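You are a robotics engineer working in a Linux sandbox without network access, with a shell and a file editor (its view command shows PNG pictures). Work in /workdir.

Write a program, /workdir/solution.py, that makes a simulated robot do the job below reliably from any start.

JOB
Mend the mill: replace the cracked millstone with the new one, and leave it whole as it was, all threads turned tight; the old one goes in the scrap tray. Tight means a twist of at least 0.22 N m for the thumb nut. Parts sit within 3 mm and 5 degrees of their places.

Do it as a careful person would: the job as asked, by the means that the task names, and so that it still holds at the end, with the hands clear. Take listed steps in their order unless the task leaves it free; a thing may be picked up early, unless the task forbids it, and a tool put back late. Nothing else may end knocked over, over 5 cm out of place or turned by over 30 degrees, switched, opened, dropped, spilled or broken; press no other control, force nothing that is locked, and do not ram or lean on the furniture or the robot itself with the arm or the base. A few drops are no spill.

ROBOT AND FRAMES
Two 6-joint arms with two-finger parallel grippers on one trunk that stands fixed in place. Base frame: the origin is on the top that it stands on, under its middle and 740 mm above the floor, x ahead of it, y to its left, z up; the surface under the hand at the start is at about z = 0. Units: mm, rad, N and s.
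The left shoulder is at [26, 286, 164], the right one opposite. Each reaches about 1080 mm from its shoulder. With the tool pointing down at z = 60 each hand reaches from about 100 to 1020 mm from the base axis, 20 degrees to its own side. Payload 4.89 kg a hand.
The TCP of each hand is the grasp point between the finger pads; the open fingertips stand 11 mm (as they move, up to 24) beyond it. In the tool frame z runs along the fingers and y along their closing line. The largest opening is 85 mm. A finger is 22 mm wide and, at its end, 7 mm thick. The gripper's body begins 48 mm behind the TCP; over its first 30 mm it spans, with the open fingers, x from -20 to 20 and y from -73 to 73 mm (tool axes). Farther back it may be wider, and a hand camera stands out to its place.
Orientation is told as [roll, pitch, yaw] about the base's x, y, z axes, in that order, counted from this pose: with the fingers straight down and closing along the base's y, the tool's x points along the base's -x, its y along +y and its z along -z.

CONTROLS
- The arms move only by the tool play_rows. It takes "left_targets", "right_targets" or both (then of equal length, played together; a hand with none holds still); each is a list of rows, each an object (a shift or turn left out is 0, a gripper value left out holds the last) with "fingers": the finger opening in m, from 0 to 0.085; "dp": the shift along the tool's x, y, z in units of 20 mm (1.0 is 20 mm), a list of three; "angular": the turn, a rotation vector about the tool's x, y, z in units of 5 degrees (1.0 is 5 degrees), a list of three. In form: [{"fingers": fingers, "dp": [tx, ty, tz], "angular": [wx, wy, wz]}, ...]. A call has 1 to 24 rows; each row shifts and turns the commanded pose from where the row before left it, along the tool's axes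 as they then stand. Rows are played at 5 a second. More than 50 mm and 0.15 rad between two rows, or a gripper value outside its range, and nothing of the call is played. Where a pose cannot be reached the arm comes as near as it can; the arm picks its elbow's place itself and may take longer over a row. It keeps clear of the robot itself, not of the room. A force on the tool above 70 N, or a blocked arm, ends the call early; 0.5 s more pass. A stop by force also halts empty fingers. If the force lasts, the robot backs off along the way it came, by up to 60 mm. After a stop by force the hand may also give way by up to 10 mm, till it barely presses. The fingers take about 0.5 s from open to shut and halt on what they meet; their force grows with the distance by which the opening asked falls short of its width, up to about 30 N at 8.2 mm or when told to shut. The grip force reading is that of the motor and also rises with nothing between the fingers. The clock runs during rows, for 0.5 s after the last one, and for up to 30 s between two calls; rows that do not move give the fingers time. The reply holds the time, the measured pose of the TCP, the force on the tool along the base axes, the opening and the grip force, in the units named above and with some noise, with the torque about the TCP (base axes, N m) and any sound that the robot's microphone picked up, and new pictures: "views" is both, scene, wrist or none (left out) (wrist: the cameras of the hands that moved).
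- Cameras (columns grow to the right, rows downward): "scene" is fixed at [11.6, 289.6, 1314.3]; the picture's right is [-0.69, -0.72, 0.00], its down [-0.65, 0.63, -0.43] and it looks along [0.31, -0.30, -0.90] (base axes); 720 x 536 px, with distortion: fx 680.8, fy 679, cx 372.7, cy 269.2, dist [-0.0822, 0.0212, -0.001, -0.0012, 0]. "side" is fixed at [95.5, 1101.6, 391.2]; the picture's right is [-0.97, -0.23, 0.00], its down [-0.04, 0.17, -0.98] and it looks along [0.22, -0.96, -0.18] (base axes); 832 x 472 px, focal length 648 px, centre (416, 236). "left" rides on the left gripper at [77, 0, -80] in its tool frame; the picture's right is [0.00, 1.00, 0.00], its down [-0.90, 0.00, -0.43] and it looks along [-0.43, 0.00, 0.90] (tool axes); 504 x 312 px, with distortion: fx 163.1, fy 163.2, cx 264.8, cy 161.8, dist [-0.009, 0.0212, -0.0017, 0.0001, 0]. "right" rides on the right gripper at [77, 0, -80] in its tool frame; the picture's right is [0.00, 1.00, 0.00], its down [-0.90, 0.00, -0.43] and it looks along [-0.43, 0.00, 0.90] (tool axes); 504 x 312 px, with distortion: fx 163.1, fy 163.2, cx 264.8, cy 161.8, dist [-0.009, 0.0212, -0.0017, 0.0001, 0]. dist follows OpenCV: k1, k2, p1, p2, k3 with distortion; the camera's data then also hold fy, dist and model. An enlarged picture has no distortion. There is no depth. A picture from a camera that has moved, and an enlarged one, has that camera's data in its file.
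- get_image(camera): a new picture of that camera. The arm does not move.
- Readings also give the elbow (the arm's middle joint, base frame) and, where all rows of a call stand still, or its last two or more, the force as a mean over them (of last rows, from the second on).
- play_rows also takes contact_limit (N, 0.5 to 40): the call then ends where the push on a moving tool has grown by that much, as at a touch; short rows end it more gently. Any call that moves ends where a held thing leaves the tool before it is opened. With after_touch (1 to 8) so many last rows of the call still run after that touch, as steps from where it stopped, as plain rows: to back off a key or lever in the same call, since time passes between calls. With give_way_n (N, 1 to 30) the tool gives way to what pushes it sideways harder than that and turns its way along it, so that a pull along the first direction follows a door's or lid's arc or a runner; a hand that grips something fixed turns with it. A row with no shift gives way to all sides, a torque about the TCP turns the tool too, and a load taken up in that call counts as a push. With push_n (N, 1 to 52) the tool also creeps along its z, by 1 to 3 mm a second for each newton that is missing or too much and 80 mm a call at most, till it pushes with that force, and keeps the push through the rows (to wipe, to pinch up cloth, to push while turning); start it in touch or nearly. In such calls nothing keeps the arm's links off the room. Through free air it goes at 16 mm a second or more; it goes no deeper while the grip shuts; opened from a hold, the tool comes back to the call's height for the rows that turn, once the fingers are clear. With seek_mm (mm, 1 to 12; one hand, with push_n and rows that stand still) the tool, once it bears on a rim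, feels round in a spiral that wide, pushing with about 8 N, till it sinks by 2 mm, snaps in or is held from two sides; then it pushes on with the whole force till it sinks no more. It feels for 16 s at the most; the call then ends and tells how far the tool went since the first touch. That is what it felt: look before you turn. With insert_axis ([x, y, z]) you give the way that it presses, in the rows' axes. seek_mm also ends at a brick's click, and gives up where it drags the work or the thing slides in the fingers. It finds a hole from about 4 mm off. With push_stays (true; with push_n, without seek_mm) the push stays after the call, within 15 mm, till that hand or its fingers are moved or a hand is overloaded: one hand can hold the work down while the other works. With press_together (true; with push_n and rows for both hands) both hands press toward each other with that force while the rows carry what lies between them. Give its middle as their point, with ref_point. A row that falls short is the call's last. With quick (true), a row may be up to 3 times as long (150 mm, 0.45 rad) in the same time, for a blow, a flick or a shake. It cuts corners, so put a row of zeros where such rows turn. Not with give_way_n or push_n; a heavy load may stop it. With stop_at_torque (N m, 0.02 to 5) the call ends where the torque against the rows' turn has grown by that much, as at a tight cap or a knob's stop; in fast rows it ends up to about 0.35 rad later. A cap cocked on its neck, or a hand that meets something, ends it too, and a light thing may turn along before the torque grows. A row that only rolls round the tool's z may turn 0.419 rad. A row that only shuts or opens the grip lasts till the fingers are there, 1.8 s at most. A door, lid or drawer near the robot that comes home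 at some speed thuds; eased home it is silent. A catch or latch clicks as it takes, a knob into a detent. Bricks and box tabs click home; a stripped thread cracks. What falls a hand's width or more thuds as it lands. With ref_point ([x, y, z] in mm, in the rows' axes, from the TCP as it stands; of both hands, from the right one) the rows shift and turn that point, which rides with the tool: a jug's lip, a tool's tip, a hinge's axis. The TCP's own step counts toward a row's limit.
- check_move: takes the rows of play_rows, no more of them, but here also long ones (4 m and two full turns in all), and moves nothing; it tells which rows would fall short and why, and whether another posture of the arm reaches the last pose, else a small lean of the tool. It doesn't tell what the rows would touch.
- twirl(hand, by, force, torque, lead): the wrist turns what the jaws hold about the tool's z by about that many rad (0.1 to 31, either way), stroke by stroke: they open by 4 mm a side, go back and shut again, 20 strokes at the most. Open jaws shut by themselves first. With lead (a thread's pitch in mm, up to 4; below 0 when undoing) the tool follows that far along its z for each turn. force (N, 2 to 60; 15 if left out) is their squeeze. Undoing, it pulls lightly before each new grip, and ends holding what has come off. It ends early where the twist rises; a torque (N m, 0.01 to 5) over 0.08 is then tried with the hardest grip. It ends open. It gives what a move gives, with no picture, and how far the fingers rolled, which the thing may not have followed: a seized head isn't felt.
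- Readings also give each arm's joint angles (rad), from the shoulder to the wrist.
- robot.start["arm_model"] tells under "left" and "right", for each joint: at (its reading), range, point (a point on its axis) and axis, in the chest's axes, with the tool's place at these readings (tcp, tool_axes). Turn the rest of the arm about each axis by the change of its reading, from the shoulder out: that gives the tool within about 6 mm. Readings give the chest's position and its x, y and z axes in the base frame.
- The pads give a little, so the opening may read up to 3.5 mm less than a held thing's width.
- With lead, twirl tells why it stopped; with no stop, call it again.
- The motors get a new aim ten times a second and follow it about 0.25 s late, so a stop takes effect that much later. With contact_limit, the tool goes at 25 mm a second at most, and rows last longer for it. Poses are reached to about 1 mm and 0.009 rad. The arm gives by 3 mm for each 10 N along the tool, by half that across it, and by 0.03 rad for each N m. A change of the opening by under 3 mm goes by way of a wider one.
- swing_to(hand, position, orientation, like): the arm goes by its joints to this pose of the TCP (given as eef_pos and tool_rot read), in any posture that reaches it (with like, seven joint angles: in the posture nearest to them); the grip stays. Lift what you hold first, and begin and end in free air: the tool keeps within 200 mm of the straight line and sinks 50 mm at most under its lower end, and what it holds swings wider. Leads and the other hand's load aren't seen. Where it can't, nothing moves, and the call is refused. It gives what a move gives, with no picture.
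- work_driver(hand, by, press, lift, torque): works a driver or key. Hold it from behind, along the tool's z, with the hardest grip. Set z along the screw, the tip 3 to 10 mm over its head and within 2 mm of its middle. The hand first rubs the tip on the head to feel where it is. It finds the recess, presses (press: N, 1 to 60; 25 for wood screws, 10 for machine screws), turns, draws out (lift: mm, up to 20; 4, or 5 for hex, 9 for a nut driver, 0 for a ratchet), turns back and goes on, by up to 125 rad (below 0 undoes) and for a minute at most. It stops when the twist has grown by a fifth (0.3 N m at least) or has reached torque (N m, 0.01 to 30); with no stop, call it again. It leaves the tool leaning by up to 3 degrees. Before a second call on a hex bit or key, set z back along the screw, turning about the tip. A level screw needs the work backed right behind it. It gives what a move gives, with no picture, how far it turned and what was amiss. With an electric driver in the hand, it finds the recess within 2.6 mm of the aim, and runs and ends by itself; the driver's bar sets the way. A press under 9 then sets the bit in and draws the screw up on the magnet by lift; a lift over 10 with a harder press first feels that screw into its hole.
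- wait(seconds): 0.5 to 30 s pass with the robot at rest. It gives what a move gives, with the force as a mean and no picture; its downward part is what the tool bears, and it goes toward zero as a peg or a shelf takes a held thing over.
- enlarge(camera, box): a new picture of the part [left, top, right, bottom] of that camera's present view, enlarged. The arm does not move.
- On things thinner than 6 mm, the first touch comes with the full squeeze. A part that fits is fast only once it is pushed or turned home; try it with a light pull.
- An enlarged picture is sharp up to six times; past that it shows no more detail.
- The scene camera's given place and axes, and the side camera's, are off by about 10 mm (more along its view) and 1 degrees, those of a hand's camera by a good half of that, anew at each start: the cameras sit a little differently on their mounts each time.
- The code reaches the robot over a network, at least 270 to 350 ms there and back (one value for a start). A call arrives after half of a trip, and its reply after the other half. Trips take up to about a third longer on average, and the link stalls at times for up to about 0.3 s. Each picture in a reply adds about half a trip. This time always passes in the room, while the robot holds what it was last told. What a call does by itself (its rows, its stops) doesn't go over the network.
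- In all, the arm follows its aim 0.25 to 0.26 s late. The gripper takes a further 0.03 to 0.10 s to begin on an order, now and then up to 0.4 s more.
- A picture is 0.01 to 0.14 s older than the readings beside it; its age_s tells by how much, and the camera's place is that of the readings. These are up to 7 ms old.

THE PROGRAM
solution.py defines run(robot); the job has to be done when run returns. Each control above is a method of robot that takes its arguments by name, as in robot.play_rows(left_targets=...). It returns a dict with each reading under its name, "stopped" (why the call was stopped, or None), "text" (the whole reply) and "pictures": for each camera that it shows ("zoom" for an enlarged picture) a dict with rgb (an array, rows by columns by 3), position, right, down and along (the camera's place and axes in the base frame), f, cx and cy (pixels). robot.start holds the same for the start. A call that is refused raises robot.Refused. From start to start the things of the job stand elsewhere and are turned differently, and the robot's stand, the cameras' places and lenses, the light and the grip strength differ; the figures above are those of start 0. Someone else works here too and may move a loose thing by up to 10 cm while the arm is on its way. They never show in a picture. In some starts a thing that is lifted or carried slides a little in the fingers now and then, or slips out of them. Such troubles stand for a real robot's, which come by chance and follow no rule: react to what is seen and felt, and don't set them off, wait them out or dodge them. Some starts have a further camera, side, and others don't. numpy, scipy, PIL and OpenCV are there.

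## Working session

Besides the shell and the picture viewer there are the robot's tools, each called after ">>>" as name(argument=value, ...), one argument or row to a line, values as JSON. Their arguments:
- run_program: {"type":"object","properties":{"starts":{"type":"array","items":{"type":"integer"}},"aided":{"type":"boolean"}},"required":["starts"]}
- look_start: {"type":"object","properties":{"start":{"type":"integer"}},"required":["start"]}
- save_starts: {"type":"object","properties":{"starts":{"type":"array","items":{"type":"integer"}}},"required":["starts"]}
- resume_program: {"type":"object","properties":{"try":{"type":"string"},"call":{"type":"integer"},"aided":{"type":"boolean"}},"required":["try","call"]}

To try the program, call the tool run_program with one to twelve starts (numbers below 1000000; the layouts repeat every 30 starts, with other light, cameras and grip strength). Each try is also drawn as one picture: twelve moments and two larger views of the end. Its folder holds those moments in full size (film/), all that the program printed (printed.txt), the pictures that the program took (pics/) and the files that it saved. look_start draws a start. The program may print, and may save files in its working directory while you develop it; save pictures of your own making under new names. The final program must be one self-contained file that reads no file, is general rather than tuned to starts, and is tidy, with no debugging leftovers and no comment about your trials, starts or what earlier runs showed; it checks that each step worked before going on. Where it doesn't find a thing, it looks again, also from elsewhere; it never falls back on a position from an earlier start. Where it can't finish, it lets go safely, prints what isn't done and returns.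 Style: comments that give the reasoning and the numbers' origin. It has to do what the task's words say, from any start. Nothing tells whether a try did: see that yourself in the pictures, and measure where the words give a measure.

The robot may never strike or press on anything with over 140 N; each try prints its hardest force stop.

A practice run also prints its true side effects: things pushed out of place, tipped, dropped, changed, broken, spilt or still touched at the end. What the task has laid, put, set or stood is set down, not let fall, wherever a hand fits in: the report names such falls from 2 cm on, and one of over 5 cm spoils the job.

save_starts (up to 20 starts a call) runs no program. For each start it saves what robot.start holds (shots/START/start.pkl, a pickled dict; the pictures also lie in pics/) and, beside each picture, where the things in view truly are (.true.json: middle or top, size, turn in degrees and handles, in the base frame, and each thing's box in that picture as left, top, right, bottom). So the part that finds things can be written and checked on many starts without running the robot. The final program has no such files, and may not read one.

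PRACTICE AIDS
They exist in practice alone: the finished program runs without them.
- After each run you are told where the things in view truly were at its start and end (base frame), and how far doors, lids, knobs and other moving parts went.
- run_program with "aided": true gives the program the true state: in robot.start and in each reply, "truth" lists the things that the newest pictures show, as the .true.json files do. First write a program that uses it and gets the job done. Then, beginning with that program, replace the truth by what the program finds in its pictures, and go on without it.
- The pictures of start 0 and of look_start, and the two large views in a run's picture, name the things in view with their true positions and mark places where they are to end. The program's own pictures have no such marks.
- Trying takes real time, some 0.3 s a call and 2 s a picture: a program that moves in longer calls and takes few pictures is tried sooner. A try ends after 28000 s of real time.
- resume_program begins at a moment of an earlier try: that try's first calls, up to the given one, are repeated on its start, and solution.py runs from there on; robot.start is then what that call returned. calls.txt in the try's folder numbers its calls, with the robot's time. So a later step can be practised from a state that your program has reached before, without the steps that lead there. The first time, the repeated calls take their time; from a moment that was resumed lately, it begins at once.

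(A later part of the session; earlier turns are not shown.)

```bash
cd /workdir && cat p3.py
```

```text
# ---------------------------------------------------------------- the job

# Heights of the undersides in the whole mill, measured over the table.
SEAT = {OLD_STONE: 46, NEW_STONE: 46, CRANK: 84, NUT: 96}
SAG = motion([0, 0, 2.5, 0, 0.14, 0])  # without the nut the crank hangs by 8 degrees
SPINDLE_TIP = 112
THREAD_TOP = 104           # where the loose nut rests on the thread
LEAD = 1.25 / (2 * np.pi)  # the thread's rise per rad: 8 mm in six turns and a half
# The bare mill as columns: the wooden base with its corners, the pan, the bedstone, the spindle.
MILL = np.array([[x, y, 20, 32] for x in (-58, 58) for y in (-58, 58)]
                + [[0, 0, 20, 90], [0, 0, 42, 81], [0, 0, 46, 53], [0, 0, SPINDLE_TIP, 6]])
LEAFLET_FOOT = 120         # it stands like a roof at least so far behind the spindle, before a wall
LEAFLET_SLOPE = 265 / 96
MAST_ROOM = 110            # nearer to the robot's mast than this, the hand cannot work
TRAY_FLOOR = 4
WRIST_END = 2.8     # the joint's stop is at 3.05 rad
STROKE = 2 * WRIST_END
TIGHT = 0.28        # the 0.22 N m asked for, plus twice the reading's noise
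FIRM = 0.38         # the twist aimed at; the pads slip near 0.55 N m

LOW = 68       # a carried part's underside clears the tallest loose thing, the crank, by 10 mm
TRAVEL = 195   # TCP height at which the empty hand clears even a stone that leans on the spindle
HOVER = 105    # TCP height over a part's underside for a close look
MOST_LEAN = {1: 0.65, -1: 0.95}  # of the hand at the table, with its camera on the low or the high side
# Poses for a wide look, high over the leaflets. The first two show the whole table.
LOOKOUTS = [hand_at((230, -150, 400), 0), hand_at((230, 100, 400), 0), hand_at((200, 0, 380), QUARTER),
            hand_at((380, -300, 400), -0.8), hand_at((380, 200, 400), 0.8)]
TABLE = (np.arange(0, 560, 5.0), np.arange(-600, 440, 5.0))


def table_grey(views):
    """The commonest colour in front of the robot is the table's."""
    cells = grid(np.arange(60, 400, 5.0), np.arange(-300, 300, 5.0))
    rgb = np.vstack([view.colours(cells[view.sees(cells)]) * view.eye.grey for view in views]) + 1
    hue = rgb / rgb.sum(1, keepdims=True)
    alike = np.ones(len(rgb), bool)
    for _ in range(3):
        distance = np.linalg.norm(hue - np.median(hue[alike], 0), axis=1)
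        alike = distance < np.median(distance)
    return np.median(rgb[alike], 0)


def lean_of(tool):
    return tilt_of(tool @ FINGERS_DOWN)


def heading_of(tool):
    return yaw_of(tool @ FINGERS_DOWN)


def upright_over(tool):
    return hand_at((*tool[:2, 3], max(tool[2, 3] + 30, TRAVEL)), heading_of(tool))


class Job:
    def __init__(self, robot):
        self.robot = robot
        self.hand = Hand(robot, "right")
        self.eye = Eye(robot.start["pictures"]["right"], self.hand.pose)
        self.seen = {}       # the last known pose of each part
        self.unsure = set()  # parts that may have fallen or been knocked, and lie anyhow
        self.survey = []     # the latest wide views
        self.blocked = []    # places on the table where setting down has gone wrong
        self.mill = None     # on the spindle's axis at table height, x along the crank
        self.grip = None     # the held part's pose in the tool frame
        self.askew = False   # whether that is a makeshift grip on a part that lay askew
        self.missed = []     # tool poses at which a grip has failed since the last good one
        self.nut_bias = 0.0  # by how much the camera reads the nut too high

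    def seat(self, part):
        return raised(self.mill, SEAT[part])

    def on_spindle(self, frame):
        return apart(frame, self.mill) < 6

    def before_leaflet(self, points):
        """The leaflet has pictures of all the parts, so what seems to lie on it does not count."""
        return points[..., 0] < self.mill[0, 3] + LEAFLET_FOOT + 20

    # ------------------------------------------------------------ keeping clear

    def skyline(self, points, radius, without=None):
        """The height of the tallest known thing within this distance of each point."""
        if self.mill is None:
            return np.zeros(points.shape[:-1])
        columns = [columns_at(self.mill, MILL)]
        for part, frame in self.seen.items():
            if part not in (without, self.hand.held):
                columns.append(columns_at(frame, part.columns))
                columns[-1][:, 2] += part.columns[:, 3] * np.sin(tilt_of(frame))
        columns = np.vstack(columns)
        gaps = np.linalg.norm(points[..., None, :2] - columns[:, :2], axis=-1) - columns[:, 3]
        tops = np.where(gaps < np.expand_dims(radius, -1), columns[:, 2], 0).max(-1)
        behind = points[..., 0] + radius - self.mill[0, 3] - LEAFLET_FOOT
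        return np.maximum(tops, behind * LEAFLET_SLOPE)

    def room(self, tool, gap=85, margin=15, without=None, which=slice(None)):
        """How far the hand is above all known things within the margin round it."""
        balls = self.hand.bulk(tool, gap)[which]
        return (balls[:, 2] - balls[:, 3] - self.skyline(balls[:, :3], balls[:, 3] + margin, without)).min()

    def awkwardness(self, tool, width, part):
        """Room for the fingers counts most, then an upright hand, then a camera that stands
        toward the robot and so away from the leaflet."""
        crowding = sum(max(0, -self.room(tool, gap, margin, part)) for gap, margin in ((width, 0), (width + PLAY, 3)))
        return 0.05 * crowding + lean_of(tool) + 0.02 * abs(heading_of(tool))

    def way_to(self, goal):
        """Up, across and down. A load stays as low as it safely can, in case it slips."""
        hand, start = self.hand, self.hand.aim
        if apart(start, goal) < 30 and np.linalg.norm(six_of(np.linalg.inv(start) @ goal)[3:]) < 0.3:
            return hand.path(start, goal, 30, 0.14)
        across = [start] + hand.path(start, goal, 22 if hand.held else 45, 0.14)
        needs = []
        for tool in across:
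            if hand.held:
                load = place(tool @ self.grip, np.vstack([hand.held.hull[:, :3], np.zeros(3)]))
                lack = np.maximum(LOW, self.skyline(load, 18) + 10) - load[:, 2]
                needs.append(tool[2, 3] + max(lack.max(), 10 - self.room(tool, hand.width)))
            else:
                needs.append(max(TRAVEL, tool[2, 3] + 20 - self.room(tool, margin=25)))
        for k, tool in enumerate(across):  # climb to each need at a slope of 2
            need = max(need - 2 * apart(tool, other) for need, other in zip(needs, across))
            across[k] = raised(tool, max(0, need - tool[2, 3]))
        way = []
        for a, b in zip([start] + across, across + [goal]):
            if np.abs(a - b).max() > 1e-3:
                way += hand.path(a, b, 45 if apart(a, b) > 1 or not hand.held else 25, 0.145)
        return way

    def can_go(self, goal, *beyond):
        """Whether the goal and the poses beyond it are in reach, with the wrist clear of all things."""
        clear = all(self.room(tool, margin=0, which=WRIST) > 0 for tool in (goal, *beyond))
        return clear and self.hand.reaches(*self.way_to(goal)[3::4], goal, *beyond)

    def go_to(self, goal, *beyond):
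        """Go to the goal if that can be done; tells whether it can."""
        possible = self.can_go(goal, *beyond)
        if possible:
            self.hand.follow(self.way_to(goal), None if self.hand.held else 85)
        return possible

    def straighten(self):
        """Up and upright in one: leaning, the wrist would meet the robot on many a way."""
        if lean_of(self.hand.aim) > 0.2:
            self.hand.move(upright_over(self.hand.aim), step=25)

    # ------------------------------------------------------------ looking

    def view(self, points):
        hand = self.hand
        box = self.eye.box(hand.pose, points) or [0, 0, *map(int, self.eye.size)]
        picture = self.robot.enlarge(camera="right", box=box)["pictures"]["zoom"]
        load = columns_at(self.grip, hand.held.columns) if hand.held else ()
        return View(picture, self.eye, hand.pose, hand.gap, load)

    def look_at(self, frame, radius, height):
        return self.view(np.vstack([frame[:3, 3] + circle(radius, z)[:, :3] for z in (0, height)]))

    def look_out(self, lookouts):
        cells = grid(*(axis[::8] for axis in TABLE))
        self.survey = [self.view(cells) for lookout in lookouts if self.go_to(lookout)]

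    def spots(self, views, part, places):
        """Likely poses of the part. Lying anyhow, it may show only as a patch of its colour."""
        patterns = [part]
        if self.mill is not None:
            places = places[self.before_leaflet(places)]
        if part in self.unsure:
            patterns.append(replace(part, face=rings(part.top, 4), ground=rings(part.top, 1.4 * part.radius)))
            on_mill = places[self.skyline(places, 0, part) > 40]
            places = np.vstack([places + z * UP for z in (0, 12, 24)]
                               + [on_mill + z * UP for z in range(32, SPINDLE_TIP + 1, 8)])
        ranks = zip(*(spots_like(views, pattern, places, 3) for pattern in patterns if views))
        return [pose(spot) for rank in ranks for likeness, spot in rank if likeness > 0.25]

    def sightings(self, part, z=0, fresh=False):
        """Likely poses of the part on the whole table: by the latest wide views, then by new ones."""
        if not fresh:
            yield from self.spots(self.survey, part, grid(*TABLE, z))
        for lookouts in (LOOKOUTS[:2], LOOKOUTS[2:]):
            self.look_out(lookouts)
            yield from self.spots(self.survey, part, grid(*TABLE, z))

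    def guesses(self, part):
        """Where to look for the part: where it was, then round about that, then anywhere."""
        last = self.seen[part]
        if part not in self.unsure:
            yield last
        # Someone may have moved it by 100 mm, and what falls may roll. Two views tell its height.
        views, x, around = [], np.clip(last[0, 3], 220, self.mill[0, 3] + 30), pose((*last[:2, 3], 0))
        for y in last[1, 3] + np.array([-70, 70]):
            if any(self.go_to(hand_at((x, y, 280), yaw)) for yaw in (0, 0.8, -0.8)):
                views.append(self.look_at(around, 230 + part.radius / 2, 100))
        yield from self.spots(views, part, near(around, 220, 6))
        yield from self.sightings(part, fresh=True)

    def hover(self, frame, height, yaws):
        """Bring the hand over this pose, at the first of these yaws that is in reach."""
        for yaw in yaws:
            tool = hand_at((*frame[:2, 3], height), yaw)
            if self.go_to(raised(tool, max(0, 8 - self.room(tool)))):
                return True
        return False

    def examine(self, part, guess):
        """The exact pose of a part that lies flat near the guess, or None. It counts once two
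        looks agree on it, since someone may be moving it."""
        height = max(guess[2, 3] + HOVER, LOW + self.grip[2, 3] if self.hand.held else 0)
        for _ in range(5):
            yaws = sorted(wrap(yaw_of(guess) + part.turns), key=abs) + [0, 0.8, -0.8]
            if not self.hover(guess, height, yaws):
                return None
            view = self.look_at(guess, 65 if part is CRANK else part.radius + 18, part.top)
            frame, likeness, found = pinpoint(view, part, guess, 24)
            if likeness < 0.35:
                return None
            if apart(frame, guess) < 4:
                return frame if found > 0.6 else None
            guess = frame
        return None

    def examine_fallen(self, part, guess):
        """The pose of a part that lies anyhow near the guess, or None, from three sides."""
        for _ in range(2):
            views = [self.look_at(guess, 1.3 * part.radius + 25, 2 * part.top) for yaw in (-QUARTER, 0, QUARTER)
                     if self.hover(guess, max(TRAVEL, guess[2, 3] + HOVER + 30), (yaw, yaw + 0.7, yaw - 0.7))]
            if len(views) < 2:
                return None
            frame, found = lying(views, part, guess[:3, 3] + part.top * UP)
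            middle = place(frame, part.middle)
            shape = np.mean([shape_score(view, part, frame[None], 1.5) for view in views])
            if shape < 0.4 or not self.before_leaflet(middle):
                return None
            if shape + found > 1.25:  # 1.35 and more at the part's true pose, 1.1 at most at others
                floor = min((0, TRAY_FLOOR, SEAT[part]), key=lambda z: abs(z - frame[2, 3]))
                if tilt_of(frame) > 0.08 or abs(frame[2, 3] - floor) > 3:
                    return frame
                flat = pose((*frame[:2, 3], floor), yaw_of(frame))
                closer = self.examine(part, flat)
                return flat if closer is None else closer
            guess = pose(middle - part.top * UP)  # perhaps the views missed a piece of it
        return None

    def locate(self, part):
        for guess in self.guesses(part):
            frame = (self.examine_fallen if part in self.unsure else self.examine)(part, guess)
            if frame is not None:
                if part is NUT and frame[:3, 2] @ self.seen[NUT][:3, 2] < -0.5:
                    frame = frame @ TURNED_OVER  # no look tells its faces apart, so it is as it was left
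                self.seen[part] = frame
                return frame
        if part is not TRAY:
            self.unsure.add(part)
        raise Setback(f"the {part.name} is nowhere to be seen")

    def check_grip(self):
        """See how the held part sits between the fingers; it may have slid."""
        part = self.hand.held
        view = self.look_at(self.hand.pose @ self.grip, min(part.radius, 46) + 16, part.top)
        view.load = ()
        grip, found = in_hand(view, part, self.grip)
        if found > 0.55:
            self.grip = grip

    def nut_height(self, expected):
        """The height of the nut on the spindle, seen slantwise from between the open fingers."""
        guess = raised(self.mill, expected)
        view = self.look_at(guess, 26, NUT.top)
        frame = best_of(view, NUT.outline, [raised(guess, z) for z in np.arange(-9, 9, 0.4)], 0.5)
        frame, found = fit([view], NUT.outline, frame, (0.02, 0.02, 3, 0.001, 0.001, 0.001), (1.0, 0.7))
        if found < 0.4:
            self.unsure.add(NUT)
            raise Setback("the thumb nut is not square on the spindle")
        self.seen[NUT] = raised(self.mill, frame[2, 3] - self.nut_bias)
        return self.seen[NUT][2, 3]

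    def crank_turn(self, views, axis):
        """The yaw of the crank under the seated nut."""
        crank = best_turn(views[0], CRANK, pose((*axis, SEAT[CRANK])), 1.0)
        uncovered = HUB[np.abs(HUB[:, :2]).max(1) > NUT.radius]
        return yaw_of(fit(views, uncovered, crank, (0.3, 0.3, 0.3, 0.001, 0.001, 0.1))[0])

    # ------------------------------------------------------------ carrying

    def grips_for(self, part, frame):
        """Ways to take the part, best first, as (the tool's pose on it, width, makeshift or not).
< truncated lines 290-439 >
...def free_spot(self):
        """A clear patch of table near the mill for the held part."""
        part = self.hand.held
        cells, clearance = grid(*TABLE), self.clearance(part)
        needs = np.vstack([part.columns + (0, 0, 0, 10), (0, 0, 0, 45)])  # 45: half the open hand's width
        options = []
        for turn in np.arange(-3, 5) * QUARTER / 2 if part is CRANK else (0,):
            yaw = yaw_of(self.mill) + turn
            spare = np.min([map_coordinates(clearance, (cells - cells[0] + middle)[:, :2].T / 5, order=1) - need
                            for *middle, need in columns_at(pose(yaw=yaw), needs)], axis=0)
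            # A short way, some room to spare, little turning, and not at the foot of the robot's mast.
            cost = np.linalg.norm(cells - self.mill[:3, 3], axis=1) - 8 * np.minimum(spare, 15)
            cost += 25 * abs(turn) + np.maximum(0, 170 - cells[:, 0])
            cost[spare < -5] = np.inf
            for _ in range(6):
                best = cost.argmin()
                options.append((cost[best], pose(cells[best], yaw)))
                cost[np.linalg.norm(cells - cells[best], axis=1) < 50] = np.inf
        for cost, frame in sorted(options, key=lambda option: option[0]):
            tool = self.landing(frame, LOW) if cost < np.inf else None
            if tool is not None and self.room(tool, self.hand.width + PLAY, 5) > -6:
                return frame
        raise Setback(f"there is no room on the table for the {part.name}")

    def set_aside(self):
        spot = self.free_spot()
        self.blocked.append(spot)
        self.set_down(spot)
        self.blocked.pop()

    def slide_on(self, seat):
        """Lower the held part over the spindle until it rests at this pose, and let go."""
        hand, part = self.hand, self.hand.held
        drop = SPINDLE_TIP + 10 - seat[2, 3]
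        above = self.bring(seat, drop)
        # The chamfers catch about 2 mm, so further tries go round the first at that distance.
        for offset in ((0, 0), (0, 0), (1.8, 0), (-1.8, 0), (0, 1.8), (0, -1.8)):
            self.check_grip()
            hand.settle(self.tool_for(above @ pose((*offset, 0))), within=0.5)
            for _ in range(4):
                if not hand.feel(-min(self.height_over(seat) + 10, 28), step=2):
                    hand.feel(-(self.height_over(seat) + 10), step=3, limit=6)
                if self.height_over(seat) < 3:
                    return self.let_go(raised(above, -drop))
                # It bears on an edge: press, and give way to the side at the arm's 6.7 N a mm.
                hand.move(raised(hand.aim, -2))
                hand.move(shifted(hand.aim, hand.rest() * (1, 1, 0) / 6.7))
            hand.move(raised(hand.aim, -self.height_over(above)), step=8)
        self.askew = True  # the grip may not be what it seems, so the next try takes a fresh one
        raise Setback(f"the {part.name} does not go onto the spindle")

    # ------------------------------------------------------------ the thread

    def reach_for_nut(self, height, wrist):
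        """Put the open fingers round the nut on the spindle, with the wrist wound to this angle."""
        hand, width = self.hand, NUT.hold[2]
        grasp = pose((*self.mill[:2, 3], height), hand.yaw_for(self.mill[:3, 3], wrist)) @ grip_on(NUT.hold)
        if apart(hand.aim, grasp) < 5 and abs(hand.aim[2, 3] - grasp[2, 3]) < 12:
            hand.open(width)
            hand.roll(hand.wrist - wrist, grasp[2, 3] - hand.aim[2, 3])
            if apart(hand.pose, grasp) > 1.2 or lean_of(hand.aim) > 0.01:
                hand.settle(grasp)
        elif self.go_to(raised(grasp, TRAVEL - grasp[2, 3])):
            self.close_in(NUT, grasp, width)
        else:
            raise Stuck("the thumb nut is out of reach")

    def take_nut(self):
        self.take(NUT, grip_on(NUT.hold), NUT.hold[2])

    def unscrew(self):
        """Undo the nut stroke by stroke, rising with the thread, until a light pull lifts it."""
        hand, height = self.hand, min(self.seen[NUT][2, 3], THREAD_TOP)
        for _ in range(14):  # the thread takes seven strokes
            self.reach_for_nut(height, WRIST_END)
            if height == SEAT[NUT]:
                self.nut_bias += self.nut_height(height) - height
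            self.take_nut()
            rise = min(LEAD * STROKE, THREAD_TOP + 0.5 - height)
            hand.roll(STROKE, rise)
            height += rise
            self.seen[NUT] = raised(self.mill, height)
            if height > THREAD_TOP - 1:
                if hand.read("torque")[2] < -0.15:  # caught in the thread's mouth; turning in frees it
                    hand.roll(-3.5)
                    hand.roll(3.5)
                aim, before = hand.aim, hand.pose
                hand.feel(8, step=1.5, limit=6)
                if hand.pose[2, 3] - before[2, 3] > 3.5:
                    return self.lift()
                hand.move(aim)
        raise Setback("the thumb nut does not come off")

    def run_down(self):
        """Screw the nut down until it bears. The camera tells how many turns are left."""
        hand, height = self.hand, self.seen[NUT][2, 3]
        for _ in range(14):
            self.reach_for_nut(height, -WRIST_END)
            height = self.nut_height(height)
            self.take_nut()
            if height > THREAD_TOP - 1:  # some 3 N on it help the thread to start
                hand.move(raised(hand.aim, -1))
            # A stop comes late, so the last 1.5 rad (0.3 mm, the camera's error) go slowly.
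            quick = np.clip((height - SEAT[NUT]) / LEAD - 1.5, 0, STROKE)
            borne = quick > 0 and hand.roll(-quick, -quick * LEAD, stop_at_torque=0.2)
            if not borne and quick < STROKE:
                borne = hand.roll(quick - STROKE, (quick - STROKE) * LEAD, rate=0.14, stop_at_torque=0.2)
            if borne and height - STROKE * LEAD < SEAT[NUT] + 0.6:
                return
            height = max(SEAT[NUT], height - STROKE * LEAD)
        raise Setback("the thumb nut does not run down its thread")

    def tighten(self):
        """Turn on in small steps, and return the twist reached. It grows by some 2 N m a rad, so a
        step overshoots by 0.1 N m. It is read as each step ends, before the pads creep."""
        hand, twists = self.hand, [0.0]
        for _ in range(60):
            if hand.wrist > WRIST_END:
                self.reach_for_nut(SEAT[NUT], 0)
                self.take_nut()
            hand.roll(-0.05)
            twists.append(hand.read("torque")[2])
            # One reading may be a jolt, so it takes two; or six, where the pads slip short of the aim.
            if min(twists[-2 if twists[-1] > FIRM else -6:]) > TIGHT:
                self.let_go(self.seat(NUT))
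                return twists[-1]
        raise Setback(f"the thumb nut takes only {twists[-1]:.2f} N m")

    # ------------------------------------------------------------ the steps

    def find_mill(self):
        """Park the left arm, find the nut on the mill and learn from it how the camera sits."""
        if not self.survey:
            self.park_left_arm()
        self.hand.rise_to(400)
        self.look_out(LOOKOUTS[:2])
        self.eye.grey = table_grey(self.survey)
        if not any(self.calibrate(guess) for guess in self.sightings(NUT, SEAT[NUT])):
            raise Setback("the mill is nowhere to be seen")
        for part in (TRAY, NEW_STONE):
            guess = next(self.sightings(part), None)
            if guess is None:
                raise Setback(f"the {part.name} is nowhere to be seen")
            view = min(self.survey, key=lambda view: apart(view.tool, guess))
            self.seen[part] = pinpoint(view, part, guess, 15)[0]

    def park_left_arm(self):
        """Up over the leaflets and round its own base, until it points away from the work."""
        left = Hand(self.robot, "left")
        left.rise_to(430)
        for bearing in np.linspace(0.2, 2.2, 5):
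            direction = np.array([np.cos(bearing), np.sin(bearing)])
            left.move(hand_at((*(left.base + 360 * direction), 430), bearing + 0.3), step=48)

    def calibrate(self, guess):
        """Look at the seated nut from all round. It stands still, so whatever it seems to move by
        is the camera's mounting error. False if there is no nut at the guess."""
        hand, views, pixels = self.hand, [], []
        # Four turns of the hand show the sideways errors; other heights and offsets the rest.
        for ahead, side, z, yaw in ((0, 0, 280, 0), (0, 60, 230, 0), (0, 0, 190, -QUARTER),
                                    (60, 0, 230, QUARTER), (0, 0, 190, QUARTER), (0, 0, 190, 2.6)):
            goal = pose((*guess[:2, 3], z), yaw) @ hand_at((ahead, side, 0), 0)
            if not hand.reaches(goal):
                continue
            hand.move(goal)
            view = self.look_at(guess, 45, NUT.top)
            frame, likeness, found = pinpoint(view, NUT, guess, 28, (5, 5, 5, 0.02, 0.02, 0.01))
            if likeness > 0.5 and found > 0.6:
                guess = guess if views else pose((*frame[:2, 3], guess[2, 3]))
                views.append(view)
                pixels.append(view.project(place(frame, NUT.top * UP)))
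            elif not views:
                return False
        if len(views) < 4:
            return False

        def residuals(unknown):
            top = np.r_[unknown[6:], SEAT[NUT] + NUT.top]
            misses = [(view.project(top, view.camera @ motion(unknown[:6])) - pixel) * view.grain(pose(top))
                      for view, pixel in zip(views, pixels)]
            # A view is good to 0.15 mm; the mount is stated to be off by some 6 mm and 0.01 rad.
            return np.r_[np.concatenate(misses) / 0.15, unknown[:3] / 6, unknown[3:6] / 0.01]

        answer = least_squares(residuals, np.r_[np.zeros(6), guess[:2, 3]], x_scale="jac")
        if np.std(answer.fun[:-6]) > 3:
            return False
        self.eye.mount = self.eye.mount @ motion(answer.x[:6])
        self.mill = pose((*answer.x[6:], 0), self.crank_turn(views, answer.x[6:]))
        self.seen.update({part: self.seat(part) for part in (NUT, CRANK, OLD_STONE)})
        return True

    def take_off_nut(self):
        if not self.hand.held:
            frame = self.locate(NUT) if NUT in self.unsure else self.seen[NUT]
            if self.on_spindle(frame) and frame[2, 3] < THREAD_TOP + 2:
                self.unscrew()
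            else:
                self.pick(NUT, frame)
        self.set_aside()

    def take_off_crank(self):
        if not self.hand.held:
            self.pick(CRANK, self.locate(CRANK) if CRANK in self.unsure else self.seat(CRANK) @ SAG)
        self.set_aside()

    def scrap_old_stone(self):
        self.fetch(OLD_STONE)
        self.set_down(raised(self.locate(TRAY), TRAY_FLOOR))
        if apart(self.locate(OLD_STONE), self.locate(TRAY)) > 25:  # the tray's floor is 150 wide
            raise Setback("the cracked millstone is not in the tray")

    def fit_new_stone(self):
        self.fetch(NEW_STONE)
        self.slide_on(self.seat(NEW_STONE))
        frame = self.locate(NEW_STONE)
        if apart(frame, self.mill) > 3 or abs(frame[2, 3] - SEAT[NEW_STONE]) > 3:
            raise Setback("the new millstone is not seated on the spindle")

    def fit_crank(self):
        self.fetch(CRANK)
        self.slide_on(self.seat(CRANK))

    def fit_nut(self):
        if not self.hand.held:
            frame = self.locate(NUT)
            if not (self.on_spindle(frame) and tilt_of(frame) < 0.1 and frame[2, 3] < THREAD_TOP + 2):
                self.pick(NUT, frame)
        if self.hand.held:
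            self.fetch(NUT)
            self.slide_on(raised(self.mill, THREAD_TOP))
            # The wrong way up it finds no thread and drops 6 mm, onto the crank.
            if self.nut_height(THREAD_TOP) < THREAD_TOP - 3.5:
                self.seen[NUT] = self.seen[NUT] @ TURNED_OVER
                self.unsure.add(NUT)
                raise Setback("the thumb nut is upside down")
        self.run_down()
        twist = self.tighten()
        if abs(self.nut_height(SEAT[NUT]) - SEAT[NUT]) > 1.2:
            raise Setback("the thumb nut is not down on the crank")
        print(f"The thumb nut is tight at {twist:.2f} N m.")

    def inspect(self):
        self.hand.rise_to(TRAVEL)
        turn = self.crank_turn([self.look_at(self.seat(CRANK), 70, CRANK.top)], self.mill[:2, 3])
        off = abs(np.degrees(wrap(turn - yaw_of(self.mill))))
        if off > 5:
            raise Stuck(f"the crank stands {off:.0f} degrees from where it was")

    # ------------------------------------------------------------ when things go wrong

    def recover(self, setback):
        """Get clear for the next try. What is caught on the spindle or its thread stays there."""
        hand = self.hand
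        if isinstance(setback, Slip):
            self.seen[setback.part] = pose((*hand.pose[:2, 3], 0))
        if hand.held:
            load = hand.pose @ self.grip
            if apart(load, self.mill) < 60 and load[2, 3] < SPINDLE_TIP:
                self.put_down_here()
        if not hand.held:
            hand.withdraw()
        self.straighten()
        if not hand.held:
            hand.rise_to(TRAVEL)

    def leave(self):
        """Set down what is still held, on a free spot if need be, and raise the hand."""
        hand = self.hand
        for put_away in (self.set_aside, self.put_down_here):
            with suppress(Setback, Stuck, self.robot.Refused):
                if hand.held:
                    self.straighten()
                    put_away()
        with suppress(Setback, self.robot.Refused):
            hand.rise_to(300)

    def persist(self, name, step):
        setback = None
        for _ in range(10):
            try:
                if setback:
                    self.recover(setback)
                return step()
            except Setback as new:
                setback = new
                print(f"Could not {name}: {setback}.")
        with suppress(Setback):
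            self.recover(setback)
        raise Stuck("ten tries failed")


def run(robot):
    job = Job(robot)
    steps = [("find the mill", job.find_mill),
             ("take off the thumb nut", job.take_off_nut),
             ("take off the crank", job.take_off_crank),
             ("put the cracked millstone in the scrap tray", job.scrap_old_stone),
             ("fit the new millstone", job.fit_new_stone),
             ("fit the crank", job.fit_crank),
             ("screw the thumb nut tight", job.fit_nut),
             ("check the mill", job.inspect)]
    try:
        while steps:
            job.persist(*steps[0])
            steps.pop(0)
        print("The mill is mended.")
    except (Stuck, robot.Refused) as reason:
        print(f"Stopped: {reason}. Not done: {', '.join(name for name, _ in steps)}.")
    job.leave()
```

```bash
cd /workdir && sed -n 286,445p p3.py
```

```text
    # ------------------------------------------------------------ carrying

    def grips_for(self, part, frame):
        """Ways to take the part, best first, as (the tool's pose on it, width, makeshift or not).

        A part that leans far is taken by a round piece with the hand pitched, so that the hand
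        leans one way as it takes the part and the other way as it stands it up. Costs are in rad.
        """
        ways = [(0.1 * (turn > 0 and part is CRANK), grip_on(part.hold, turn), part.hold[2], False)
                for turn in ((0, np.pi) if part is CRANK else part.turns)]
        downhill, tilt = np.arctan2(-frame[2, 1], -frame[2, 0]), tilt_of(frame)
        turns, pitches = np.arange(-8, 8) * np.pi / 8, np.arange(0.05, np.clip(tilt + 0.2, 0.7, 2), 0.3)
        for turn, pitch, side in product(turns, pitches, (1, -1)):
            grip = grip_on(part.round_hold, downhill + turn + QUARTER * (1 - side), side * pitch)
            may_topple = pitch - MOST_LEAN[side] > 0.65  # the crank tips over at 0.85 rad
            cost = 0.35 + 0.6 * pitch + 0.5 * abs(turn) * np.sin(tilt) + may_topple
            ways.append((cost, grip, part.round_hold[2], True))
        if part is CRANK:
            ways += [(2, grip, width, True) for grip, width in ARM_GRIPS]
        if part is NUT and tilt > 2.3:  # upside down: the hand's whole swing first stands it on its rim
            ways = [(0, TURNED_OVER @ grip_on(NUT.hold, turn, side * lean), NUT.hold[2], True)
                    for turn in turns for side, lean in MOST_LEAN.items()]

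        def total(way):
            tool = frame @ way[1]
            misses = sum(np.linalg.norm(tool[:3, 3] - miss[:3, 3]) < 20 and abs(tool[:3, 1] @ miss[:3, 1]) > 0.9
                         for miss in self.missed)
            return way[0] + self.awkwardness(tool, way[2], part) + 0.8 * misses

        ways = sorted((way for way in ways if lean_of(frame @ way[1]) < 1.05), key=total)
        return [way[1:] for way in ways]

    def close_in(self, part, grasp, width, within=4):
        """From above, bring the open fingers before the part and slide them in beside it."""
        hand, ready = self.hand, grasp @ pose(-22 * UP)
        self.unsure.add(part)
        hand.open(width)
        if not hand.feel(ready[2, 3] - hand.aim[2, 3]):
            hand.settle(ready)
            if hand.feel(22, along=grasp[:3, 2]):
                hand.move(hand.aim @ pose(-2 * UP))  # the fingertips advance as they shut
        if np.linalg.norm(hand.pose[:3, 3] - grasp[:3, 3]) > within:
            raise Setback(f"the fingers met something over the {part.name}")

    def take(self, part, grip, width, askew=False):
        self.hand.grip(part, width)
        self.grip, self.askew, self.missed = np.linalg.inv(grip), askew, []
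        self.unsure.add(part)

    def pick(self, part, frame):
        for grip, width, askew in self.grips_for(part, frame):
            grasp = frame @ grip
            ready = grasp @ pose(-22 * UP)
            above = raised(ready, max(frame[2, 3] + HOVER - ready[2, 3], 8 - self.room(ready), 15))
            if self.go_to(above, ready, grasp, upright_over(grasp)):
                self.missed.append(grasp)
                self.close_in(part, grasp, width, 9 if askew else 5)
                self.take(part, grip, width, askew)
                return self.lift()
        self.unsure.add(part)
        raise Setback(f"the {part.name} lies where the fingers cannot take it")

    def lift(self):
        """Off the spindle warily, since a part that leans may bind on it."""
        hand, part, load = self.hand, self.hand.held, self.hand.pose @ self.grip
        rise = SPINDLE_TIP + 8 - load[2, 3] + min(part.radius, 52) * np.sin(tilt_of(load))
        if apart(load, self.mill) < 60 and rise > 0 and hand.feel(rise, limit=part.weight + 12):
            raise Setback(f"the {part.name} binds on the spindle")

    def fetch(self, part):
        """Get the part into the hand by its proper grip."""
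        if not self.hand.held:
            self.pick(part, self.locate(part))
        if self.askew:
            self.set_aside()
            self.fetch(part)

    def tool_for(self, frame):
        return frame @ np.linalg.inv(self.grip)

    def height_over(self, frame):
        return (self.hand.pose @ self.grip)[2, 3] - frame[2, 3]

    def tools_for(self, frame):
        """The tool poses that put the held part at this pose or one like it, best first."""
        part, on_part = self.hand.held, np.linalg.inv(self.grip)
        if any(np.allclose(on_part, grip) for grip, _ in ARM_GRIPS):
            on_part = hand_at((40, 0, 40), 0)  # by its arm, the crank is only moved into the open
        # Where the hand would lean too far, the part is left to tip the rest of the way by itself.
        side = 1 if self.grip[0, 2] < 0 else -1
        excess = max(0, lean_of(on_part) - MOST_LEAN[side])
        on_part = on_part @ motion([0, 0, TIP, 0, side * excess, 0]) @ pose(-TIP * UP)
        tools = [frame @ pose(yaw=turn) @ on_part for turn in part.turns]
        return sorted(tools, key=lambda tool: self.awkwardness(tool, self.hand.width, part))

    def landing(self, frame, height):
        """The best of those that the hand can come down to, with 10 mm in reserve, and leave again."""
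        return next((tool for tool in self.tools_for(frame)
                     if self.can_go(raised(tool, height), raised(tool, -10), upright_over(tool))), None)

    def bring(self, frame, height):
        """Carry the held part to so high over this pose, or one like it; returns where it is."""
        tool = self.landing(frame, height)
        if tool is None or not self.go_to(raised(tool, height)):
            raise Setback(f"the place for the {self.hand.held.name} is out of reach")
        return raised(tool, height) @ self.grip

    def let_go(self, frame):
        self.seen[self.hand.held] = frame
        self.unsure.discard(self.hand.held)
        self.hand.open(self.hand.width)

    def set_down(self, frame):
        """Lower the held part until the surface at this pose bears it, then let go."""
        hand, part = self.hand, self.hand.held
        above = self.bring(frame, LOW)
        if self.askew:
            return self.put_down_here()
        self.check_grip()
        hand.move(self.tool_for(above))
        if not hand.feel(12 - LOW):
            hand.settle(self.tool_for(raised(above, 9 - LOW)), within=1.5)
            hand.feel(-22, step=1.5, limit=part.weight / 2 + 3)
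        if self.height_over(frame) > 8:
            raise Setback(f"something is in the way of the {part.name}")
        self.let_go(raised(above, -LOW))

    def put_down_here(self):
        """Lower the held part onto whatever is under it, pressing enough to swing it flat."""
        hand, part = self.hand, self.hand.held
        hand.feel(-(hand.pose @ self.grip)[2, 3] - 8, step=3, limit=part.weight + 6)
        self.let_go(hand.pose @ self.grip)
        self.unsure.add(part)
        hand.withdraw()
        self.straighten()

    def clearance(self, part):
        """A map of the table: the distance from each cell to the nearest thing but this part."""
        cells = grid(*TABLE)
        taken = np.ones(len(cells), bool)
        for view in self.survey:
            # The table is grey and not dark. What any view shows as table is table.
            rgb = view.colours(cells)
            taken &= ~(view.sees(cells) & (np.ptp(rgb, axis=1) < 0.25 * rgb.mean(1)) & (rgb.mean(1) > 0.45))
        # The mill's pan and the new stone pass for grey, and the hand needs room beside tall things.
        taken |= (self.skyline(cells, 10, part) > 0) | (self.skyline(cells, 40, part) > 100)
        taken |= cells[:, 0] > self.mill[0, 3] + 90
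        for spot, radius in [(np.zeros(3), MAST_ROOM)] + [(spot[:3, 3], 30) for spot in self.blocked]:
            taken |= np.linalg.norm(cells - spot, axis=1) < radius
        free = np.pad(~taken.reshape(len(TABLE[0]), -1), 2).astype(np.uint8)
        free = cv2.morphologyEx(free, cv2.MORPH_CLOSE, np.ones((3, 3)))  # the cracks between the planks
        return 5 * cv2.distanceTransform(free, cv2.DIST_L2, 5)[2:-2, 2:-2]

    def free_spot(self):
        """A clear patch of table near the mill for the held part."""
        part = self.hand.held
        cells, clearance = grid(*TABLE), self.clearance(part)
        needs = np.vstack([part.columns + (0, 0, 0, 10), (0, 0, 0, 45)])  # 45: half the open hand's width
        options = []
        for turn in np.arange(-3, 5) * QUARTER / 2 if part is CRANK else (0,):
```

```bash
cd /workdir && cat dev.py mk.sh vw.py sm.py; ls runs | tail -40; ls runs/028_start30; head -40 runs/028_start30/log.txt
```

```text
# ======== development shim
import pickle, functools, traceback, builtins
np.set_printoptions(precision=2, suppress=True, linewidth=220)
LOG = open("log.txt", "w"); DEPTH = [0]; CTX = {}; NV = [0]
def log(*a): builtins.print("  " * DEPTH[0], *a, file=LOG, flush=True)
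def print(*a):
    log("PRINT", *a)
    if isinstance(a[0], str) and a[0][0].isupper(): builtins.print(*a)
def fmt(x):
    if isinstance(x, np.ndarray) and x.shape == (4, 4):
        if x[2, 2] > -0.2: return "<%.1f %.1f %.1f|y%.0f t%.0f>" % (*x[:3, 3], np.degrees(yaw_of(x)), np.degrees(tilt_of(x)))
        R = x[:3, :3] if x[2, 2] > 0 else (x @ FINGERS_DOWN)[:3, :3]
        return "<%.1f %.1f %.1f|%.1f %.1f %.1f>" % (*x[:3, 3], *Rotation.from_matrix(R).as_euler("xyz", degrees=True))
    if isinstance(x, Part): return x.name.split()[0 if "stone" in x.name else -1]
    if isinstance(x, View): return "v%d" % x.n
    if isinstance(x, (tuple, list)): return "(" + " ".join(map(fmt, x[:3])) + ")"
    if isinstance(x, (float, np.floating)): return "%.2f" % x
    if isinstance(x, (Job, Hand)): return ""
    if isinstance(x, np.ndarray) and x.size > 6: return "."
    return str(x)
def state():
    h = CTX["job"].hand
    return "t%.0f %s F%s g%.1f" % (h.reply["clock"], fmt(h.pose), h.read("ft_force").round(0), h.gap)
def traced(f, nest=False, st=False):
    @functools.wraps(f)
    def g(*a, **k):
        head = f.__name__ + " " + " ".join(fmt(x) for x in a if fmt(x)) + " " + " ".join("%s=%s" % (n, fmt(v)) for n, v in k.items())
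        if nest: log(head, "[" + state() + "]"); DEPTH[0] += 1
        try: r = f(*a, **k)
        except Exception as e:
            log("!!", f.__name__, repr(e), state()); raise
        finally:
            if nest: DEPTH[0] -= 1
        if not nest: log(head, "->", fmt(r), state() if st else "")
        return r
    return g
for n in "find_mill take_off_nut take_off_crank scrap_old_stone fit_new_stone fit_crank fit_nut locate pick set_down slide_on recover look_out tighten inspect put_down_here close_in".split():
    if hasattr(Job, n): setattr(Job, n, traced(getattr(Job, n), nest=True))
for n in "free_spot nut_height calibrate crank_turn".split(): setattr(Job, n, traced(getattr(Job, n)))
for n in "feel grip rest".split(): setattr(Hand, n, traced(getattr(Hand, n), st=True))
for n in "pinpoint in_hand".split(): globals()[n] = traced(globals()[n])
_lying = lying
def lying(views, part, spot):
    f, found = _lying(views, part, spot)
    log("lying", fmt(views), fmt(part), spot, "->", fmt((f, found, float(np.mean([shape_score(v, part, f[None], 1.5) for v in views])))))
    return f, found
_reaches = Hand.reaches
def reaches(self, *g):
    r = _reaches(self, *g)
    if not r: log("unreachable", fmt(g[-1]))
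    return r
Hand.reaches = reaches
_view = Job.view
def view(self, points):
    class Spy:
        def __init__(s, r): s.r = r
        def enlarge(s, **k): s.rep = s.r.enlarge(**k); return s.rep
    real = self.robot; self.robot = spy = Spy(real)
    try: v = _view(self, points)
    finally: self.robot = real
    v.n = NV[0]; NV[0] += 1
    T = [t for t in spy.rep.get("truth", []) if "centre" in t and t["name"] in ("thumb nut", "mill crank", "new millstone", "cracked millstone", "scrap tray")]
    pickle.dump(dict(pic=spy.rep["pictures"]["zoom"], tool=v.tool, gap=v.gap, load=np.array(v.load), mount=self.eye.mount, grey=self.eye.grey, truth=T, mill=self.mill), open("v%03d.pkl" % v.n, "wb"))
    for t in T:
        key = (t["centre"], t["yaw"], t["tilt"])
        if CTX.get(t["name"]) != key: CTX[t["name"]] = key; log("~truth v%d" % v.n, t["name"], t["centre"], t["yaw"], t["tilt"], t["foot_top_z"])
    return v
Job.view = view
_init = Job.__init__
def init(self, robot): _init(self, robot); CTX["job"] = self
Job.__init__ = init
_run = run
def run(robot):
    try: _run(robot)
    except Exception:
        log(traceback.format_exc()); builtins.print(traceback.format_exc()[-600:])
    log("END", state(), fmt(CTX["job"].mill))
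_follow = Hand.follow
def follow(self, *a, **k):
    try: return _follow(self, *a, **k)
    finally:
        for l in self.reply["text"].split("\n"):
            if not l.startswith(("left_", "right_", "right joints", "left joints", "clock", "chest", "stopped in row", "stops so far", "truth")) and l.strip(): log("TEXT", l[:160])
Hand.follow = follow
_roll = Hand.roll
def roll(self, angle, *a, **k):
    r = _roll(self, angle, *a, **k)
    if r or abs(angle) < 1: log("roll %.2f" % angle, r, "q %.2f" % self.wrist, "Tz", self.read("torque")[2])
    return r
Hand.roll = roll
#!/bin/sh
cd /workdir
if [ "$1" = final ]; then cat p1.py p2.py p3.py > solution.py
elif [ "$1" = chaos ]; then (cat p1.py p2.py p3.py dev.py; echo "CHAOS = $2"; cat chaos.py) > solution.py
else cat p1.py p2.py p3.py dev.py > solution.py; fi
python3 -m py_compile solution.py
import sys,re,glob,pickle,numpy as np,cv2,mont
exec(open('p1.py').read())
PARTS={p.name:p for p in (NUT,CRANK,OLD_STONE,NEW_STONE,TRAY)}
np.set_printoptions(precision=2,suppress=True,linewidth=200)
def lv(d,n):
    x=pickle.load(open(f'{d}/v{n:03d}.pkl','rb'));e=Eye.__new__(Eye);e.mount=x['mount'];e.grey=x['grey']
    v=View(x['pic'],e,x['tool'],x['gap'],x['load'] if isinstance(x['load'],np.ndarray) else ());v.x=x;return v
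def draw(v,outline=None,T=None,label=''):
    im=v.x['pic']['rgb'][...,::-1].copy()
    if T is not None:
        P=place(T,outline[:,:3])
        for q,s in zip(v.project(P),v.sees(P)): cv2.circle(im,tuple(int(round(a)) for a in q*4),5,(255,0,255) if s else (255,255,0),-1,cv2.LINE_AA,2)
    cv2.putText(im,label,(4,22),0,.8,(0,255,255),2);return im
if __name__=='__main__':
    ims=[]
    for a in sys.argv[1:]:
        if not a[0].isdigit(): d=a;continue
        ims.append(draw(lv(d,int(a)),label=a))
    mont.mont(ims,min(4,len(ims)),'v/a.png')
"""short summary of a dev log: drops, searches, picks, setbacks"""
import sys,re,glob
for d in sys.argv[1:]:
    print('==',d); lasttruth={}; show=False
    for l in open(d+'/log.txt'):
        s=l.strip()
        if s.startswith('~truth'):
            m=re.match(r'~truth v\d+ (.*?) (\[.*)',s); lasttruth[m[1]]=m[2]
        elif s.startswith('lying'):
            m=re.match(r'lying (\(.*?\)) (\w+) .*-> (.*)',s)
            t=[v for k,v in lasttruth.items() if m[2] in k]
            print('  lying',m[1],m[2],m[3],'| true',t[0] if t else '')
        elif s.startswith(('DROP','PRINT','Traceback','TEXT')) and 'slipped out' not in s: print(' ',s[:150])
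        elif 'slipped out' in s and s.startswith('PRINT'): print('  slip:',s[16:60])
        elif s.startswith('close_in'):
            m=re.match(r'close_in (\w+) (<.*?\|(\S+) (\S+) \S+>) (\d+)',s)
            if m and abs(float(m[3]))+abs(float(m[4]))>12: print('  grasp',m[1],m[2],m[5])
019_start8
020_start8
021_start4
021_start5
021_start6
021_start8
022_start4
023_start12
023_start4
023_start5
023_start8
023_start9
024_start12
024_start13
024_start14
024_start4
024_start5
024_start8
025_start12
026_start15
026_start18
026_start19
026_start21
026_start22
026_start24
027_start25
027_start26
027_start27
028_start28
028_start29
028_start30
028_start31
028_start32
028_start33
028_start34
028_start35
028_start36
028_start37
028_start38
028_start39
calls.txt
film
film.png
log.txt
pics
printed.txt
solution.py
v000.pkl
v001.pkl
v002.pkl
v003.pkl
v004.pkl
v005.pkl
v006.pkl
 find_mill   [t0 <500.6 -253.2 331.2|0.0 0.0 0.0> F[ 0. -1.  1.] g85.2]
   look_out (<230.0 -150.0 400.0|0.0 0.0 0.0> <230.0 100.0 400.0|0.0 0.0 0.0>)  [t13 <499.7 -252.3 400.0|0.0 -0.1 0.0> F[ 0.  1. -1.] g85.2]
     ~truth v0 new millstone [324.0, 174.0, 25.0] -154.0 0 [0.0, 50.0]
     ~truth v0 mill crank [371.0, -46.0, 113.0] -90.0 1 [83.0, 143.0]
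     ~truth v0 thumb nut [370.0, -10.0, 104.0] -90.0 0 [96.0, 112.0]
     ~truth v0 cracked millstone [370.0, -10.0, 71.0] -90.0 0 [46.0, 96.0]
     ~truth v0 scrap tray [350.0, -218.0, 13.0] -95.0 0 [0.0, 25.0]
   look_out (<230.0 -150.0 400.0|0.0 0.0 0.0> <230.0 100.0 400.0|0.0 0.0 0.0>)  [t20 <230.5 101.5 398.2|0.0 0.0 0.0> F[ 1. -0. -1.] g85.2]
   look_out (<200.0 0.0 380.0|0.0 0.0 90.0> <380.0 -300.0 400.0|0.0 0.0 -45.8> <380.0 200.0 400.0|0.0 0.0 45.8>)  [t28 <228.7 100.0 399.7|0.0 0.0 0.0> F[ 0. -0.  0.] g85.2]
   TEXT right hand out of reach, approached as far as the arm can: row 6 (row 6: joint 3 at its end (1 is at the shoulder); short by 8.0 mm and 0.035 rad)
   !! calibrate Setback('the arm cannot reach that far') t48 <407.1 348.0 285.8|0.3 -0.1 1.6> F[-0.  0. -0.] g85.2
   !! find_mill Setback('the arm cannot reach that far') t48 <407.1 348.0 285.8|0.3 -0.1 1.6> F[-0.  0. -0.] g85.2
 PRINT Could not find the mill: the arm cannot reach that far.
 recover the arm cannot reach that far  [t48 <407.1 348.0 285.8|0.3 -0.1 1.6> F[-0.  0. -0.] g85.2]
   TEXT right hand out of reach, approached as far as the arm can: row 2 (row 2: joint 3 at its end (1 is at the shoulder); short by 9.0 mm and 0.0 rad)
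 find_mill   [t51 <407.1 346.4 292.7|0.5 -0.2 1.7> F[ 0. -1. -0.] g85.2]
   TEXT right hand out of reach, approached as far as the arm can: row 1 (row 1: joint 3 at its end (1 is at the shoulder); short by 17.0 mm and 0.0 rad)
   !! find_mill Setback('the arm cannot reach that far') t52 <406.1 345.0 297.1|0.6 -0.2 1.7> F[ 0. -1.  1.] g85.2
 PRINT Could not find the mill: the arm cannot reach that far.
 recover the arm cannot reach that far  [t52 <406.1 345.0 297.1|0.6 -0.2 1.7> F[ 0. -1.  1.] g85.2]
   TEXT right hand out of reach, approached as far as the arm can: row 2 (row 2: joint 3 at its end (1 is at the shoulder); short by 10.0 mm and 0.0 rad)
 find_mill   [t54 <406.2 343.9 303.8|1.1 -0.2 1.7> F[ 0. -0.  1.] g85.2]
   TEXT right hand out of reach, approached as far as the arm can: row 1 (row 1: joint 3 at its end (1 is at the shoulder); short by 21.0 mm and 0.0 rad)
   !! find_mill Setback('the arm cannot reach that far') t56 <405.1 342.8 308.1|1.1 -0.7 1.7> F[-0. -0.  0.] g85.2
 PRINT Could not find the mill: the arm cannot reach that far.
 recover the arm cannot reach that far  [t56 <405.1 342.8 308.1|1.1 -0.7 1.7> F[-0. -0.  0.] g85.2]
   TEXT right hand out of reach, approached as far as the arm can: row 2 (row 2: joint 3 at its end (1 is at the shoulder); short by 9.0 mm and 0.0 rad)
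 find_mill   [t58 <404.3 341.1 314.9|1.3 -0.8 1.7> F[ 0. -0.  0.] g85.2]
   TEXT right hand out of reach, approached as far as the arm can: row 1 (row 1: joint 3 at its end (1 is at the shoulder); short by 16.0 mm and 0.0 rad)
   !! find_mill Setback('the arm cannot reach that far') t59 <403.9 340.0 319.8|1.7 -0.8 1.7> F[0. 1. 1.] g85.2
 PRINT Could not find the mill: the arm cannot reach that far.
 recover the arm cannot reach that far  [t59 <403.9 340.0 319.8|1.7 -0.8 1.7> F[0. 1. 1.] g85.2]
   TEXT right hand out of reach, approached as far as the arm can: row 2 (row 2: joint 3 at its end (1 is at the shoulder); short by 9.0 mm and 0.0 rad)
 find_mill   [t61 <402.5 337.7 327.0|1.9 -0.9 1.7> F[-0.  1.  0.] g85.2]
   TEXT right hand out of reach, approached as far as the arm can: row 1 (row 1: joint 3 at its end (1 is at the shoulder); short by 21.0 mm and 0.0 rad)
   !! find_mill Setback('the arm cannot reach that far') t62 <402.4 337.1 331.2|2.2 -1.0 1.7> F[-0.  0.  0.] g85.2
 PRINT Could not find the mill: the arm cannot reach that far.
 recover the arm cannot reach that far  [t62 <402.4 337.1 331.2|2.2 -1.0 1.7> F[-0.  0.  0.] g85.2]
   TEXT right hand out of reach, approached as far as the arm can: row 2 (row 2: joint 3 at its end (1 is at the shoulder); short by 10.0 mm and 0.0 rad)
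 find_mill   [t65 <401.7 334.8 337.8|2.5 -1.2 1.7> F[1. 1. 1.] g85.2]
```

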